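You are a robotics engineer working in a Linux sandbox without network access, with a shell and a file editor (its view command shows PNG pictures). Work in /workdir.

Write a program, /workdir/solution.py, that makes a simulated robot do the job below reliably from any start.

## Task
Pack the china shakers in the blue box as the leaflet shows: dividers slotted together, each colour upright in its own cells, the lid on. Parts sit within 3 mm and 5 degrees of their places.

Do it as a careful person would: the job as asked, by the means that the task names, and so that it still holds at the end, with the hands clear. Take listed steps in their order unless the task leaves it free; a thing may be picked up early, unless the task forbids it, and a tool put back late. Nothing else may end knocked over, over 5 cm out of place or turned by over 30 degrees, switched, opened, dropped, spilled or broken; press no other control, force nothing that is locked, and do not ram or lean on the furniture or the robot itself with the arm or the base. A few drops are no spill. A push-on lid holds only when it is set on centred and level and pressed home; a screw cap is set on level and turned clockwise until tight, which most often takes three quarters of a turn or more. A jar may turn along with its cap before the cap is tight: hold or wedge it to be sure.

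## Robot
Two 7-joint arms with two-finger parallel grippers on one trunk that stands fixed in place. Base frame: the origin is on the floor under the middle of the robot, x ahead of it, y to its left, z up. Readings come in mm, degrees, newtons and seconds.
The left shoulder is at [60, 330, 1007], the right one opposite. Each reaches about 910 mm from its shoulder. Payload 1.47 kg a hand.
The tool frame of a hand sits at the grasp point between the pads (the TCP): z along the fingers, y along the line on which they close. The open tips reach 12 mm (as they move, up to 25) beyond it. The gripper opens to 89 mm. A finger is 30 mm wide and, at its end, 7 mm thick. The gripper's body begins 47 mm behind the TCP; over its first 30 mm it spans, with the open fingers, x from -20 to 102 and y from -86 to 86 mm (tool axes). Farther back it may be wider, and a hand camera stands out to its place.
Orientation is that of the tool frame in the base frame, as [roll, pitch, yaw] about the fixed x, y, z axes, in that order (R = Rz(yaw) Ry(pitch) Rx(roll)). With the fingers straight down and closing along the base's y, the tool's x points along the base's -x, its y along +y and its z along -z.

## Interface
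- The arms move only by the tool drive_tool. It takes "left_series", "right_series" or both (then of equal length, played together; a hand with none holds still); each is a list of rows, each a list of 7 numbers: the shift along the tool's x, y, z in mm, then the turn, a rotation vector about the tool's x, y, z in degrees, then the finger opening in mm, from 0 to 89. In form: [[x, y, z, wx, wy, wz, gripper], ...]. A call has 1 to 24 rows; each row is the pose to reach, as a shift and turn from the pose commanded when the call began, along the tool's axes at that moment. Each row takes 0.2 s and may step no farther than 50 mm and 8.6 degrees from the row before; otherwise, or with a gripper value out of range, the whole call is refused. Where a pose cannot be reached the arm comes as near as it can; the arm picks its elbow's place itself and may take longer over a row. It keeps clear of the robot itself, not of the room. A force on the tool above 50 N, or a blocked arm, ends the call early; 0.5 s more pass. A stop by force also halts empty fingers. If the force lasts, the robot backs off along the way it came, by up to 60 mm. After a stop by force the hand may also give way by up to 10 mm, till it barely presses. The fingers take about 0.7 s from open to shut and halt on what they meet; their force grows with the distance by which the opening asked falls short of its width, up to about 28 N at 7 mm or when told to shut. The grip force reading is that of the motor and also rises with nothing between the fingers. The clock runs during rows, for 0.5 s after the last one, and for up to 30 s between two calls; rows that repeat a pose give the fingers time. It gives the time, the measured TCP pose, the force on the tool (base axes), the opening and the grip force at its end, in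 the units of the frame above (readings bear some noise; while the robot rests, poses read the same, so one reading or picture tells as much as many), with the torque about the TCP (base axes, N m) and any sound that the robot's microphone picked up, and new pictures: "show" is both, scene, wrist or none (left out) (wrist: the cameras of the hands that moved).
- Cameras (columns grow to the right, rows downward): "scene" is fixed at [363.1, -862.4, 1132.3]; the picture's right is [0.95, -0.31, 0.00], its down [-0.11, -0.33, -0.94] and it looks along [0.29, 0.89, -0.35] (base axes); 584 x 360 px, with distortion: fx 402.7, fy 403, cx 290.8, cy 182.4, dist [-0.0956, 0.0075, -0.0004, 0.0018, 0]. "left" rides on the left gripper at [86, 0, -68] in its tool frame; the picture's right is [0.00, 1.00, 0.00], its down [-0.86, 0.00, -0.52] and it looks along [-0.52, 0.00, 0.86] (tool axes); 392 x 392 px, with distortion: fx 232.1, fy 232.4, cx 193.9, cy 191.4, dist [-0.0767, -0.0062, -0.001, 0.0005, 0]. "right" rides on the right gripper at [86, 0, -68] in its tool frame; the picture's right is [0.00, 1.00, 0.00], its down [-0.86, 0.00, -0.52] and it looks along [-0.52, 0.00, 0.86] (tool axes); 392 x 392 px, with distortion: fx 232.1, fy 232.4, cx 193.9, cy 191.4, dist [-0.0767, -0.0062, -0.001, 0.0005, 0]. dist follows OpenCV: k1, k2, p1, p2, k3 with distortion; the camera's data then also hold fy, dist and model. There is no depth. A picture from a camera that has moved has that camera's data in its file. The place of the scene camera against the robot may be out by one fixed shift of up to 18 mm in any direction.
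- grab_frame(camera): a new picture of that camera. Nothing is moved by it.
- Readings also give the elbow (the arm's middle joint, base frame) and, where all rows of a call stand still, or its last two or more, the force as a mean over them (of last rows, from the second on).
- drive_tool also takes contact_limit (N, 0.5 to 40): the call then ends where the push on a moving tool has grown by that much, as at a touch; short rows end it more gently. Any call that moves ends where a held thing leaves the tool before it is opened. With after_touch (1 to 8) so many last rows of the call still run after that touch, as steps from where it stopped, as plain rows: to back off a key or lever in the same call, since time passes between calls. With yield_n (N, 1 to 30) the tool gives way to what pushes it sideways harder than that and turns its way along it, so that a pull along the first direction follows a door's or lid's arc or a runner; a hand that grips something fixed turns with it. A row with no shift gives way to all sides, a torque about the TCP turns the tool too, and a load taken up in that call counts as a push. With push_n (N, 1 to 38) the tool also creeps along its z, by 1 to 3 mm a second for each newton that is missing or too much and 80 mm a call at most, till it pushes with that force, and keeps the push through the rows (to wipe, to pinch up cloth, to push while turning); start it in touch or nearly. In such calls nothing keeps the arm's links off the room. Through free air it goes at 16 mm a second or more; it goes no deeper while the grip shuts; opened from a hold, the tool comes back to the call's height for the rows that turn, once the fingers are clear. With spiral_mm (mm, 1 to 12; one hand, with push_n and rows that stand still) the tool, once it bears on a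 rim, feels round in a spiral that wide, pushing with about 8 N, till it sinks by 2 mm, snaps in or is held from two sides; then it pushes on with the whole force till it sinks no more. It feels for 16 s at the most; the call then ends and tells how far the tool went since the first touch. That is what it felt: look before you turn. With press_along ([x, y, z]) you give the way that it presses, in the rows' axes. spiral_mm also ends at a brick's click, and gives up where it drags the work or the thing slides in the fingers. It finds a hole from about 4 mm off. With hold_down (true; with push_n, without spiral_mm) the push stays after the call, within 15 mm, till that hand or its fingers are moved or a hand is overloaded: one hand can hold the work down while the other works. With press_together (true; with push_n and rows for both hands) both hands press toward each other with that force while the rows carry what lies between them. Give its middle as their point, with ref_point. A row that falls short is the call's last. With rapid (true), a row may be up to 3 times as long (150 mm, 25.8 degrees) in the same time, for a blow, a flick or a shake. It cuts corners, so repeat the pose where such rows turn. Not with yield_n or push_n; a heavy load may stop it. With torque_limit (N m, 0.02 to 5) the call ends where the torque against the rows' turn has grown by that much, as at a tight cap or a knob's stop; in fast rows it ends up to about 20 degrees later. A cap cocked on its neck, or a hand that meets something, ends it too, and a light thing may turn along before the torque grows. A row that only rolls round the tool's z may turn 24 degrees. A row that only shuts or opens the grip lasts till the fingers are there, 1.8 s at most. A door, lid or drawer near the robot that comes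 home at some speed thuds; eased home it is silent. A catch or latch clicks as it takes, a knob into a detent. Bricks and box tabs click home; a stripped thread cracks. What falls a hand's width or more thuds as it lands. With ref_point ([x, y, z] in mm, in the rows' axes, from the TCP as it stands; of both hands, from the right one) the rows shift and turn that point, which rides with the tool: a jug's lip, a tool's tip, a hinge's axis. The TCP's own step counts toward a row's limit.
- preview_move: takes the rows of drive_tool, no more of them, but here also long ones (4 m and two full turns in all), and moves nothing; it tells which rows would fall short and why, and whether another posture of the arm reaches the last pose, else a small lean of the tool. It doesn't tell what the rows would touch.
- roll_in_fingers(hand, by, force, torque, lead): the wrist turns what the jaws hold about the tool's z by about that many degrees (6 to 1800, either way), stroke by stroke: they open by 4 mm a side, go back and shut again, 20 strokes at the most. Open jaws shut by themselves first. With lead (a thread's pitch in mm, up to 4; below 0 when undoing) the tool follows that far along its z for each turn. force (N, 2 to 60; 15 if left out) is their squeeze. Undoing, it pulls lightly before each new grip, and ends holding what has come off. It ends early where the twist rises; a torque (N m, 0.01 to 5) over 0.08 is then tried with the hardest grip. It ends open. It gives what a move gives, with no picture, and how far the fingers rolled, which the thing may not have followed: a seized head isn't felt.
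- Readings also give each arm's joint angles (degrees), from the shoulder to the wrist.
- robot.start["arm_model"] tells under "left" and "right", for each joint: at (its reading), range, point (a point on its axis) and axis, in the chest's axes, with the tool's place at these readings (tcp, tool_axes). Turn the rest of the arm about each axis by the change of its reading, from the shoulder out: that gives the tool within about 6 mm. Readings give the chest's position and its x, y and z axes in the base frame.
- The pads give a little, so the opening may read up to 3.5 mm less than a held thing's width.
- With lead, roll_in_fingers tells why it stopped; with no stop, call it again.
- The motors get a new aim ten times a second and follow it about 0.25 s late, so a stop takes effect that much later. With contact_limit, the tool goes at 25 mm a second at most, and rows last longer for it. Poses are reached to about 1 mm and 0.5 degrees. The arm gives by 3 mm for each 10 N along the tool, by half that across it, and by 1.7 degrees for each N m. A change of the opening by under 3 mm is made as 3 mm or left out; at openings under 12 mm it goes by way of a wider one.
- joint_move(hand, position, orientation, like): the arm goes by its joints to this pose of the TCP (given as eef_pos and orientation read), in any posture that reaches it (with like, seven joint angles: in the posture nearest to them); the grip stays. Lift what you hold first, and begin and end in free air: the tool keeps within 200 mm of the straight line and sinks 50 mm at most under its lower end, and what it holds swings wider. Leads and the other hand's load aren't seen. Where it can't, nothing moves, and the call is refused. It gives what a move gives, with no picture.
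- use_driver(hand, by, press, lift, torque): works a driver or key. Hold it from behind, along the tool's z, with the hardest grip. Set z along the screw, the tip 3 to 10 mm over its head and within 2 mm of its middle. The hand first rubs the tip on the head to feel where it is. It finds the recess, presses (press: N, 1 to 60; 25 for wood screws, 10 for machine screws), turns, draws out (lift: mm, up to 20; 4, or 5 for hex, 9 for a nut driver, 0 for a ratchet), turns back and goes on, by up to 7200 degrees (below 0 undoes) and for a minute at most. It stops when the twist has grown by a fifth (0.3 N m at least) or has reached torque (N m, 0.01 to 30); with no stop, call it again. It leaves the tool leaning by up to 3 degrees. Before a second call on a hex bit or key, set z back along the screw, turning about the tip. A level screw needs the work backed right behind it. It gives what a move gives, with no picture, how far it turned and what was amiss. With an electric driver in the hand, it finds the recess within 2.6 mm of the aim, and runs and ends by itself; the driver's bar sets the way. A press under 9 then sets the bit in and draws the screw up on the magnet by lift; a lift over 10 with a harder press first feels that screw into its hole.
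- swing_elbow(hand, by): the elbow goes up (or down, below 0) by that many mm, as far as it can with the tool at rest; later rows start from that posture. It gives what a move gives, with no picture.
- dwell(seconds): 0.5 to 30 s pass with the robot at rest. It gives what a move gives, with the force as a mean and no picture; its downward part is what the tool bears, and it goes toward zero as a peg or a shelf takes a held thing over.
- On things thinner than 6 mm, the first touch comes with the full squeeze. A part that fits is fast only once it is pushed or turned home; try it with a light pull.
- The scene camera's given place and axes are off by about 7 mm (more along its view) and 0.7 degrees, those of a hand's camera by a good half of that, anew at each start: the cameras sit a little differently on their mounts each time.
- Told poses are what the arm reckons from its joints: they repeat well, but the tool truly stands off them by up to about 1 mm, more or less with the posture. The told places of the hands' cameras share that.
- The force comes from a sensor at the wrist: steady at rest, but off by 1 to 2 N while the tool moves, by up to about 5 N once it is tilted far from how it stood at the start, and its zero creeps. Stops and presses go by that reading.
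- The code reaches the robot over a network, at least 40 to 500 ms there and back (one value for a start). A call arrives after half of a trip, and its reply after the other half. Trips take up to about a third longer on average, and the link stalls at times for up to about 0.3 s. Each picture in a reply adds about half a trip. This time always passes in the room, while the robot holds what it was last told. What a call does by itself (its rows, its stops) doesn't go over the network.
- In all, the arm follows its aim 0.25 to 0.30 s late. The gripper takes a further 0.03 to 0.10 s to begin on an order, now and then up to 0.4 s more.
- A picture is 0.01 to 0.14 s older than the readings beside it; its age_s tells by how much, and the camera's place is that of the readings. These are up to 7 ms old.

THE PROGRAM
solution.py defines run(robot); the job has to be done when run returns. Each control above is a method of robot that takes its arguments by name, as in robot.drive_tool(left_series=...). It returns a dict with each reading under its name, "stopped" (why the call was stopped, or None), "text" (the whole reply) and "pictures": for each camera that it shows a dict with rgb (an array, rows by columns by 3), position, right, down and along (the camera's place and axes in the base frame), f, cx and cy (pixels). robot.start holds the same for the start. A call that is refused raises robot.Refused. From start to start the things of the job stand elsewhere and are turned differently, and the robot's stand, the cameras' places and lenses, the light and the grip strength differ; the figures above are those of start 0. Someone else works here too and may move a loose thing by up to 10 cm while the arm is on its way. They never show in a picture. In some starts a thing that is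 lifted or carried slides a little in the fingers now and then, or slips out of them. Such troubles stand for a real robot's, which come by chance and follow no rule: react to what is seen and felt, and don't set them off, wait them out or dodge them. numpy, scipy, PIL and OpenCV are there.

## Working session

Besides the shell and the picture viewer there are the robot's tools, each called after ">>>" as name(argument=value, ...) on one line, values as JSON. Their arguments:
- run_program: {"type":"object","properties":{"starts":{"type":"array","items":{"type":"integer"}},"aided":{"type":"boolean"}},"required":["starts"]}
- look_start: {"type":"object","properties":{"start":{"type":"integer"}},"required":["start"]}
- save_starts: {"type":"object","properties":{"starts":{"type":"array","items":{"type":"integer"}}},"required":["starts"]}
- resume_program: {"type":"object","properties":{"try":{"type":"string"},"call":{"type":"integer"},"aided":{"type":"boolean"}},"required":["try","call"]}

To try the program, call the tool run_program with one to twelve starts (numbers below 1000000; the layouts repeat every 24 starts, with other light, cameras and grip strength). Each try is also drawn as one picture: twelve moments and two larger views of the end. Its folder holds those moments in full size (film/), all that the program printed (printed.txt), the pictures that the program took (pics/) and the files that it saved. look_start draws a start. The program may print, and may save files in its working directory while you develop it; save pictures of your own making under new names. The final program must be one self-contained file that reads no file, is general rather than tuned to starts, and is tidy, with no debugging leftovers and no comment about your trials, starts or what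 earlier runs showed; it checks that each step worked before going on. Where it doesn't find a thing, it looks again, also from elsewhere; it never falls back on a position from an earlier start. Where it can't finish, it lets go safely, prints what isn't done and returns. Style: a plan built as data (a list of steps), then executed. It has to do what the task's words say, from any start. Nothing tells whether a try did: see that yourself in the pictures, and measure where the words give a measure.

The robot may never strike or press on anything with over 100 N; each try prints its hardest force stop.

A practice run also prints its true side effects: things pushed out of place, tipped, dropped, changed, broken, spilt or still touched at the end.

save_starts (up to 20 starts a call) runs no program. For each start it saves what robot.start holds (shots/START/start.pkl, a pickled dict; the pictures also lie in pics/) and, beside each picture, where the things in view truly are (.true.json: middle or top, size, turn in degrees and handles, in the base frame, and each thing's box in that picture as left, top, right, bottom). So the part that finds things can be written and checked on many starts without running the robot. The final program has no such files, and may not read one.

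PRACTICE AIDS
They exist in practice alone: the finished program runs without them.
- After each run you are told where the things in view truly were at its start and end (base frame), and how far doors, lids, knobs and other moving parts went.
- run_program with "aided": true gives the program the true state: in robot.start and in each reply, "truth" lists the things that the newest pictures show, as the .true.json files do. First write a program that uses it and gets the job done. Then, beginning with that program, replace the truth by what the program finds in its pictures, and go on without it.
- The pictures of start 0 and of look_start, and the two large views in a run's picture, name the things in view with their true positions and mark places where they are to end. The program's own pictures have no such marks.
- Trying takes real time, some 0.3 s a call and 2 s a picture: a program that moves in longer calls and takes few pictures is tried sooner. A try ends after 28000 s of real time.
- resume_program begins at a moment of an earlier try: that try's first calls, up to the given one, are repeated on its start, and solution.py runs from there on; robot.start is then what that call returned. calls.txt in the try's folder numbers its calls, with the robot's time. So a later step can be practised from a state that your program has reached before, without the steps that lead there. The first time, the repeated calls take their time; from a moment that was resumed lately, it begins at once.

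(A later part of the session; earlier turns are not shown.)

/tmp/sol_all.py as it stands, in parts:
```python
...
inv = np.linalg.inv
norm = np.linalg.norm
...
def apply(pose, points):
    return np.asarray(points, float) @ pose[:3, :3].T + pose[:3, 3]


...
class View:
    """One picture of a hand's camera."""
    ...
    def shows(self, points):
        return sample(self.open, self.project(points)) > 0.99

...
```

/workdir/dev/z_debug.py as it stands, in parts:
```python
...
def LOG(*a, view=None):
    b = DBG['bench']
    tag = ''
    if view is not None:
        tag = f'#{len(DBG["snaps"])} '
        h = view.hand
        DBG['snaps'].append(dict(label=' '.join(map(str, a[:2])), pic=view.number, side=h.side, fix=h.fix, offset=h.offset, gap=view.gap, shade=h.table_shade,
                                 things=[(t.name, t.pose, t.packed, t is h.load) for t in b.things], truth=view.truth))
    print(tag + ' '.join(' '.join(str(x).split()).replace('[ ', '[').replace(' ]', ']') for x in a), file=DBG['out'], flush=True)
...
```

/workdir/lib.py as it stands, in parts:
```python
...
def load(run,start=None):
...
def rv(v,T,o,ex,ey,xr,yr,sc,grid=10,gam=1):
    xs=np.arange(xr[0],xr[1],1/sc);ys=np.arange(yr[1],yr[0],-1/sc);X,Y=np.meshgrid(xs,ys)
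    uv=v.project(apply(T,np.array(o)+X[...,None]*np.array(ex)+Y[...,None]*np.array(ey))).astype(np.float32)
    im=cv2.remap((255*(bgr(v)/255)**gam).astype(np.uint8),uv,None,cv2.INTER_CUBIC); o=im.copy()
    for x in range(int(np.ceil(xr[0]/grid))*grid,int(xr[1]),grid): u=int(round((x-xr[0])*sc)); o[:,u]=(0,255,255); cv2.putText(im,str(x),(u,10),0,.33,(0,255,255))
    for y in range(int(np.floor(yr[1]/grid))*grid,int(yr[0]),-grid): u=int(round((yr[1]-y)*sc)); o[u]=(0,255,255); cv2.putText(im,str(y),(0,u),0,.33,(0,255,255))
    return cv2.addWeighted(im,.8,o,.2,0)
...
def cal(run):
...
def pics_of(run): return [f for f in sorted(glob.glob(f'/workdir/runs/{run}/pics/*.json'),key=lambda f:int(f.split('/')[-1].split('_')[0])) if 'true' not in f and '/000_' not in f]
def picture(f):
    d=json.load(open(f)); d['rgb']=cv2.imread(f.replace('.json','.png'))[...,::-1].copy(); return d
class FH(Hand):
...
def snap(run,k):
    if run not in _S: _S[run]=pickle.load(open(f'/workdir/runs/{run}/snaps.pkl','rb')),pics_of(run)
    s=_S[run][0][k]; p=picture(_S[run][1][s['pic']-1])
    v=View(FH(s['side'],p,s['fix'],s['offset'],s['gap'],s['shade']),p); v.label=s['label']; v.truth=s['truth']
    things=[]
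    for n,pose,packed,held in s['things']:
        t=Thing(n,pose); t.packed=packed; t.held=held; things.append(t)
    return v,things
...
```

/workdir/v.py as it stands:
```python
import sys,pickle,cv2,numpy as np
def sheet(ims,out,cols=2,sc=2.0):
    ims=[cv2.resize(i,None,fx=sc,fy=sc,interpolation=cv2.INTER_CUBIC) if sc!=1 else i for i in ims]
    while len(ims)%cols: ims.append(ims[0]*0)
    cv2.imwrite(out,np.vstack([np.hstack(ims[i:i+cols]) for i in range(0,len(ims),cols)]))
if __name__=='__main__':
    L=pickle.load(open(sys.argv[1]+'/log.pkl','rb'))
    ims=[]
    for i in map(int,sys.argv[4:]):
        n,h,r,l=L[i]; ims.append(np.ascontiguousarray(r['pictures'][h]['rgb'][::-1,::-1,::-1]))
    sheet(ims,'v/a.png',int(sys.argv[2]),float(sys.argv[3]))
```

```bash
cd /workdir && f() { cut -c1-${2:-150} runs/013_start$1/dbg.txt; }; f 55 190 | grep -E "^(calib|elbow|stock|box_way|slid|TROUBLE|PLACED|lowered|SOUND|repose|clasp)" | head -50; echo;  f 50 190 | grep -E "^(calib|elbow|stock|box_way|slid|TROUBLE|PLACED|lowered|SOUND|repose|clasp)" | head; grep -h -A30 Traceback runs/013_start55/dbg.txt runs/013_start50/dbg.txt | sed 's/File/\nFile/g' | grep -o "in [a-z_]* " | tr '\n' ' '
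```

```text
repose refused
elbow -122 -63 [-142. 34. 142. 127. -20. 82. 21.] [-163. 28. 158. 128. -10. 78. 11.] [-1.1 60.8 16.9] [0.9 0.1]
elbow -111 -92 [-155. 27. 129. 123. -23. 70. 120.] [-161. 24. 133. 123. -20. 69. 116.] [8. 17.2 6.] [0.3 0.1]
elbow 82 70 [-164. -31. 126. 85. 31. 58. -17.] [-167. -28. 132. 85. 26. 57. -15.] [-6.7 -10.2 5.9] [0.4 0.1]
elbow 109 78 [-164. -33. 108. 86. 34. 79. 80.] [-170. -26. 121. 87. 24. 76. 85.] [-24.1 -20.1 16.1] [1. 0.1]
elbow -157 -42 [-131. 40. 136. 126. -27. 85. 27.] [-172. 26. 164. 128. -7. 78. 8.] [-5.9 119.1 36.1] [0.5 0.]
calib [9.3 10. 10. 9.3 9. 8.8] [-0.2 -0.2 1.8 1.8 -1.3 -10.1 -0.2 0.4 0.] [0.2 0.3 2.3 1.3 1.6 6. -0.1 0.4 0.2]
stock 22 28 {'white': 2, 'black': 1} 130.8
elbow -162 -80 [-148. 37. 119. 135. -57. 40. -60.] [-172. 23. 137. 137. -33. 28. -76.] [35.1 74.8 35.] [0.4 0.1]
elbow 75 41 [-45. -29. 26. 128. 13. 79. -12.] [-31. -26. 15. 128. 7. 78. -6.] [-11. -32.2 6.1] [0.3 0.1]
stock 9 33 {'leaflet': 1, 'white': 2, 'black': 1} 193.9
elbow 137 62 [-50. 36. 76. 101. -57. 42. -65.] [-33. 19. 49. 104. -28. 30. -81.] [-25.8 -71.1 36.3] [0.8 0.1]
stock 3 40 {'white': 2, 'black': 1} 257.7
box_way [657.9 70.6 740.2 -41.3] [625.9 54.6 740.2 -41.3] []
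clasp right box [657.9 70.6 763.2] 0 lean [-0. -0.] spin 7 cost 0.0
slid None [-0.5 -0.4 4.3] [657.9 70.6 740.2 -41.3] [625.9 54.6 740.2 -41.3]
clasp right long divider [765.1 -220.9 767.8] 0 lean [0. 8.] spin 80 cost 17.5
lowered 6.64
lowered 5.48
lowered 2.12
PLACED long divider [-3.1 0.4 0.1] [-0. 0.4 -0.2] 0.7 364.3
clasp right long divider [798.4 -220.7 765.4] 0 lean [6. 8.8] spin -97 cost 21.5
SOUND heard: crash
lowered -1.38
TROUBLE the long divider is not to be seen in its place
elbow -87 -62 [-50. -30. 30. 127. 14. 80. -14.] [-40. -28. 22. 127. 10. 79. -10.] [-10. 22.9 5.8] [0.8 0.1]
stock 22 21 {'board': 1, 'long divider': 1, 'red': 2, 'yellow': 2, 'blue': 2, 'green': 1, 'white': 2, 'black': 2} 484.2
stock 9 28 {'long divider': 1, 'red': 2, 'yellow': 2, 'blue': 2, 'green': 1, 'white': 2, 'black': 2} 556.3
elbow -103 -39 [-47. -26. 50. 123. 21. 70. 82.] [-16. -17. 25. 124. 8. 67. 93.] [3.8 64.2 14.7] [0.4 0.1]
stock 3 44 {'leaflet': 1, 'board': 1, 'long divider': 1, 'red': 2, 'yellow': 2, 'blue': 2, 'green': 1, 'white': 1, 'black': 2} 659.8
TROUBLE no long divider is to be seen
elbow -89 -69 [-29. -24. 45. 124. 18. 69. 85.] [-20. -21. 38. 124. 14. 68. 88.] [5.1 19.9 6.2] [0.3 0.1]
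elbow -118 -61 [-61. -34. 37. 127. 20. 81. -20.] [-40. -28. 22. 128. 10. 78. -11.] [-25.1 52.9 16.] [0.9 0.1]
elbow 140 66 [-16. -38. 44. 137. 35. 56. 73.] [8. -29. 25. 138. 17. 49. 87.] [31. -69. 24.9] [0.5 0.1]
stock 22 24 {'white': 2, 'black': 1} 794.7
elbow -76 -51 [-60. -21. 42. 123. 16. 69. 87.] [-48. -18. 32. 124. 11. 68. 91.] [-7.9 23.1 5.] [0.2 0.2]
elbow -107 -36 [-57. -32. 35. 127. 18. 81. -18.] [-29. -26. 14. 127. 6. 78. -6.] [-26.9 67.1 16.2] [0.4 0.1]
stock 9 34 {'leaflet': 1, 'long divider': 1, 'white': 2, 'black': 1} 886.3
stock 3 44 {'white': 2, 'black': 1} 959.3
clasp left long divider [608.6 35.3 765.] 0 lean [-0. 0.] spin -12 cost 14.4
lowered 1.22
PLACED long divider [0.5 0.1 -0.1] [-0.1 0.1 -0.1] 0.3 1041.3
clasp left short divider [542.2 358.3 767.5] 0 lean [-0. 0.] spin -90 cost 11.5
lowered 25.62
lowered 24.99
lowered 24.69
lowered 22.77
TROUBLE the short divider does not go into its place
elbow -72 -55 [-1. 29. 48. 85. -27. 57. 15.] [5. 26. 39. 86. -20. 55. 12.] [-11. 12.1 6.1] [0.2 0.]
elbow -81 -37 [-28. 30. 53. 85. -31. 58. 17.] [-10. 23. 27. 86. -13. 54. 8.] [-14.1 42.1 14.3] [0.5 0.1]

elbow -90 -68 [-61. -27. 39. 144. 24. 47. -19.] [-52. -25. 31. 145. 19. 46. -15.] [-10.3 20. 5.9] [0.8 0.1]
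elbow -125 -23 [-71. -33. 47. 145. 33. 51. 74.] [-31. -23. 11. 146. 6. 44. 95.] [-43.8 91.9 24.9] [0.2 0.1]
in run  in insert  in run  in run  in recover  in take_stock  in survey  in travel  in move  in row  in run  in run  in take_stock  in calibrate  in look_at  in travel  in move  in row  
```

```bash
cd /workdir && export OMP_NUM_THREADS=1 OPENBLAS_NUM_THREADS=1 && sed -i 's/things=\[(t.name, t.pose, t.packed, t is h.load)/things=[(t.name, t.pose, bool(t.packed), t is h.load)/' dev/z_debug.py && python3 - <<'E'
from lib import *
ims=[]
for run,n in (('013_start53',7),):
    fs=[f for f in pics_of(run) if 'left' in f]
    low=[f for f in fs if json.load(open(f))['position'][2]<950]
    for f in low[:n]: 
        p=picture(f); print(f[-14:],np.round(p['position'])); ims.append(cv2.resize(p['rgb'][:,156:236,::-1],None,fx=2.5,fy=2.5,interpolation=cv2.INTER_CUBIC))
cv2.imwrite('v/a.png',(255*(np.hstack(ims)/255)**.7).astype(np.uint8))
E
grep -E "^(calib|slid|TROUBLE|PLACED|lowered|#.. (sight|grip) short)" runs/013_start52/dbg.txt | cut -c1-120 | head -34
```

```text
/055_left.json [614. 206. 923.]
/057_left.json [614. 206. 891.]
/059_left.json [614. 207. 863.]
/119_left.json [556. 463. 919.]
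/121_left.json [558. 465. 887.]
/123_left.json [558. 466. 858.]
/129_left.json [558. 469. 943.]
calib [9.9 10. 9.5 8.3 9.9 9.9] [0.4 -0.7 0.6 2.2 1.8 1.2 -0.4 0.3 0.3] [-0.4 0.7 -1.3 0.7 1.2 6.6 0.2 -0.1 -0.3]
lowered -2.48
PLACED long divider [1.1 -0.3 0.2] [-0.1 0.2 0.] 0.5 162.9
lowered -2.22
PLACED long divider [1.4 1. 0.] [0.2 0.1 -0.1] 0.8 194.2
#20 sight short divider [-0.2 2.1 -0.] 0.4 0.77 94 true[-0.5 -2.6 0.4] t0 y0.2
#21 sight short divider [0.1 1.4 0.] 0.1 0.7 94 true[-0.6 -4. 0.3] t0 y0.0
#22 sight short divider [-0.3 -3.3 0.] 0.0 0.7 97 true[-0.3 -0.7 0.3] t0 y0.0
#23 grip short divider [-0.2 -0. 0.] [0. 0. -0.] 0.74 39 true[-0.7 -0.1 0.4] t0 y-0.6
#24 grip short divider [0.4 0.2 -0.9] [0.2 0. 0.] 0.88 39 true[-1.5 0.2 0.4] t0 y-0.0
#26 grip short divider [0.2 0.1 -0.9] [0.1 0. -0.1] 0.92 37 true[-0.7 0.3 -1.2] t0 y-0.2
lowered 0.8
#29 sight short divider [0.6 -0.1 0.1] 0.0 0.97 94 true[-1.7 0.3 -0.5] t0 y0.1
PLACED short divider [0.1 0.8 0.1] [0.3 0. 0.2] 0.3 231.2
#30 sight short divider [-0.5 1.9 -0.] 0.3 0.71 94 true[-1.2 -2. 0.6] t0 y0.1
#31 sight short divider [-0.1 1.7 0.] 0.0 0.68 94 true[-1. -3.7 0.6] t0 y0.1
#32 sight short divider [-0. -1.5 0.] 0.0 0.66 101 true[-1. -2.3 0.6] t0 y0.1
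#33 grip short divider [-2.1 -0.2 -0.5] [-0.2 0. -0.] 0.57 37 true[-1.1 -1. 0.3] t0 y-0.0
#34 grip short divider [0.1 0.3 -1.1] [0.3 0. 0.] 0.92 37 true[-1.5 0.6 -0.7] t1 y0.2
#36 grip short divider [0. 0.1 -1.] [0. 0. -0.] 0.95 35 true[-0.9 0.6 -1.8] t1 y0.0
lowered 1.81
#39 sight short divider [0.2 0.2 0.1] 0.1 0.98 94 true[-1.1 -0.5 -0.] t0 y-0.1
PLACED short divider [0.5 1.6 0.1] [0.4 -0. 0.2] 0.7 267.9
#40 sight short divider [-0.9 2.1 0.] 0.3 0.77 94 true[-0.9 -1.5 0.6] t0 y0.1
#41 sight short divider [-0.2 1.4 0.] 0.0 0.7 94 true[-0.7 -2.9 0.6] t0 y0.1
#42 sight short divider [0. 0.1 -0.] 0.1 0.74 101 true[-0.7 -3. 0.6] t0 y0.1
#43 grip short divider [-1.6 -0.2 -0.5] [-0.3 0. 0.1] 0.62 37 true[-1.2 -2.5 -0.2] t0 y0.2
#44 grip short divider [-0.1 0.2 -0.8] [0.1 0. 0.1] 0.79 37 true[-1.8 2.1 -0.8] t0 y0.1
#46 grip short divider [-0.8 0.1 -1.5] [0.2 0. -0.2] 0.9 35 true[-0.8 0.3 -2.3] t0 y-0.1
#48 grip short divider [-0.1 0.1 -1.] [0.1 0. -0.1] 0.94 35 true[-1.5 0.8 -3.5] t0 y0.3
#50 grip short divider [0.1 0.1 -0.8] [0. 0. -0.] 0.92 35 true[-0.5 0.6 -4.2] t0 y0.3
lowered 4.0
#52 grip short divider [0.1 0.1 -0.8] [0. 0. -0.] 0.92 35 true[-1.3 1.5 -3.8] t1 y-0.2
#54 grip short divider [0.2 -0. -0.5] [-0.1 0. 0.] 0.93 35 true[-0.7 1.7 -4.5] t1 y0.3
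```

View /workdir/v/a.png

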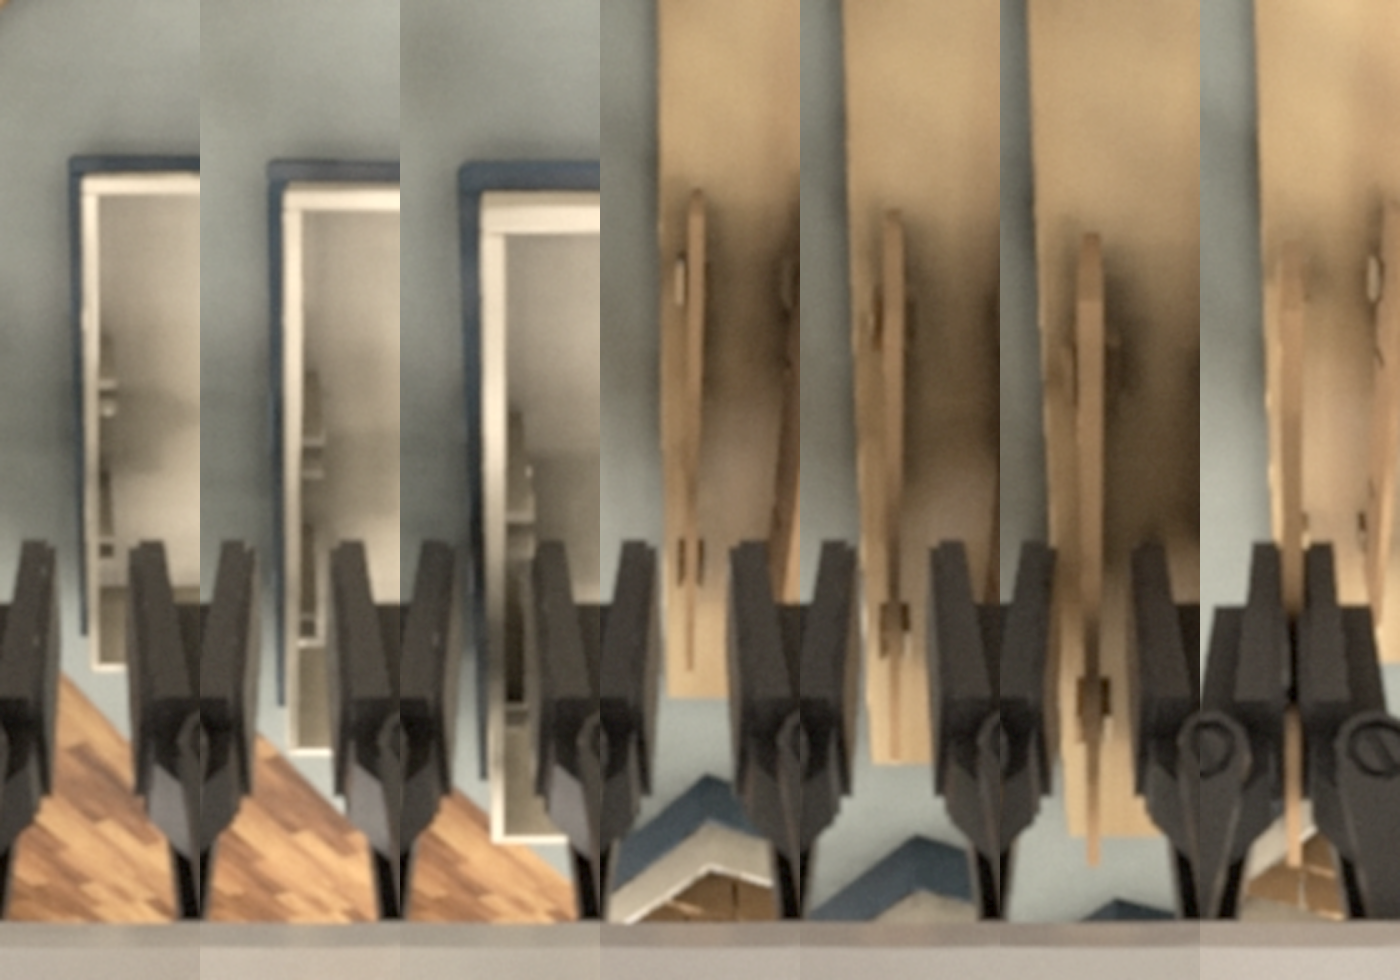

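```bash
cd /workdir && export OMP_NUM_THREADS=1 OPENBLAS_NUM_THREADS=1 && python3 - <<'E'
from lib import *
H,V,L,T,box=cal('010_start27')
A=[];B=[]
for run in ('012_start49','012_start48','012_start52'):
  for k in range(22):
    v,th=snap(run,k)
    if 'measure_box' not in v.label: continue
    box=[t for t in th if t.name=='box'][0]; e=apply(inv(box.pose),v.eye)
    if any(t.packed for t in th): continue
    for s in (-1,1):
        if v.shows(apply(box.pose,[(98*s,y,10) for y in (-24,24)])).any(): A.append((s*e[0],rv(v,box.pose,(98*s,0,0),(0,-s,0),(0,0,1),(-76,76),(0,48),3.4,10,.6)))
        if v.shows(apply(box.pose,[(x,74*s,10) for x in (-49,0,49)])).any(): B.append((s*e[1],rv(v,box.pose,(0,74*s,0),(s,0,0),(0,0,1),(-76,76),(0,48),3.4,10,.6)))
A.sort(key=lambda x:x[0]);B.sort(key=lambda x:x[0])
run='012_start49'; v,th=snap(run,5); box=[t for t in th if t.name=='box'][0]; C=[];D=[]
for f in pics_of(run)[:21]:
    if 'right' not in f: continue
    p=picture(f); w=View(FH('right',p,v.hand.fix,v.hand.offset,0,v.hand.table_shade),p); e=apply(inv(box.pose),w.eye)
    if norm(e)>360: continue
    for s in (-1,1):
        if s*e[0]<0: C.append((s*e[0],rv(w,box.pose,(98*s,0,0),(0,-s,0),(0,0,1),(-76,76),(0,48),3.4,10,.6)))
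        if s*e[1]<0: D.append((s*e[1],rv(w,box.pose,(0,74*s,0),(s,0,0),(0,0,1),(-76,76),(0,48),3.4,10,.6)))
print([round(a[0]) for a in A[:3]],[round(a[0]) for a in B[:3]],[round(a[0]) for a in C[:3]],[round(a[0]) for a in D[:3]])
sheet([a[1] for X in (A,C,B,D) for a in (X*3)[:3]],'v/a.png',3,1)
E
```

```text
[82, 82, 89] [-90, -89, -88] [-101, -34, -37] [-61, -11, -114]
```

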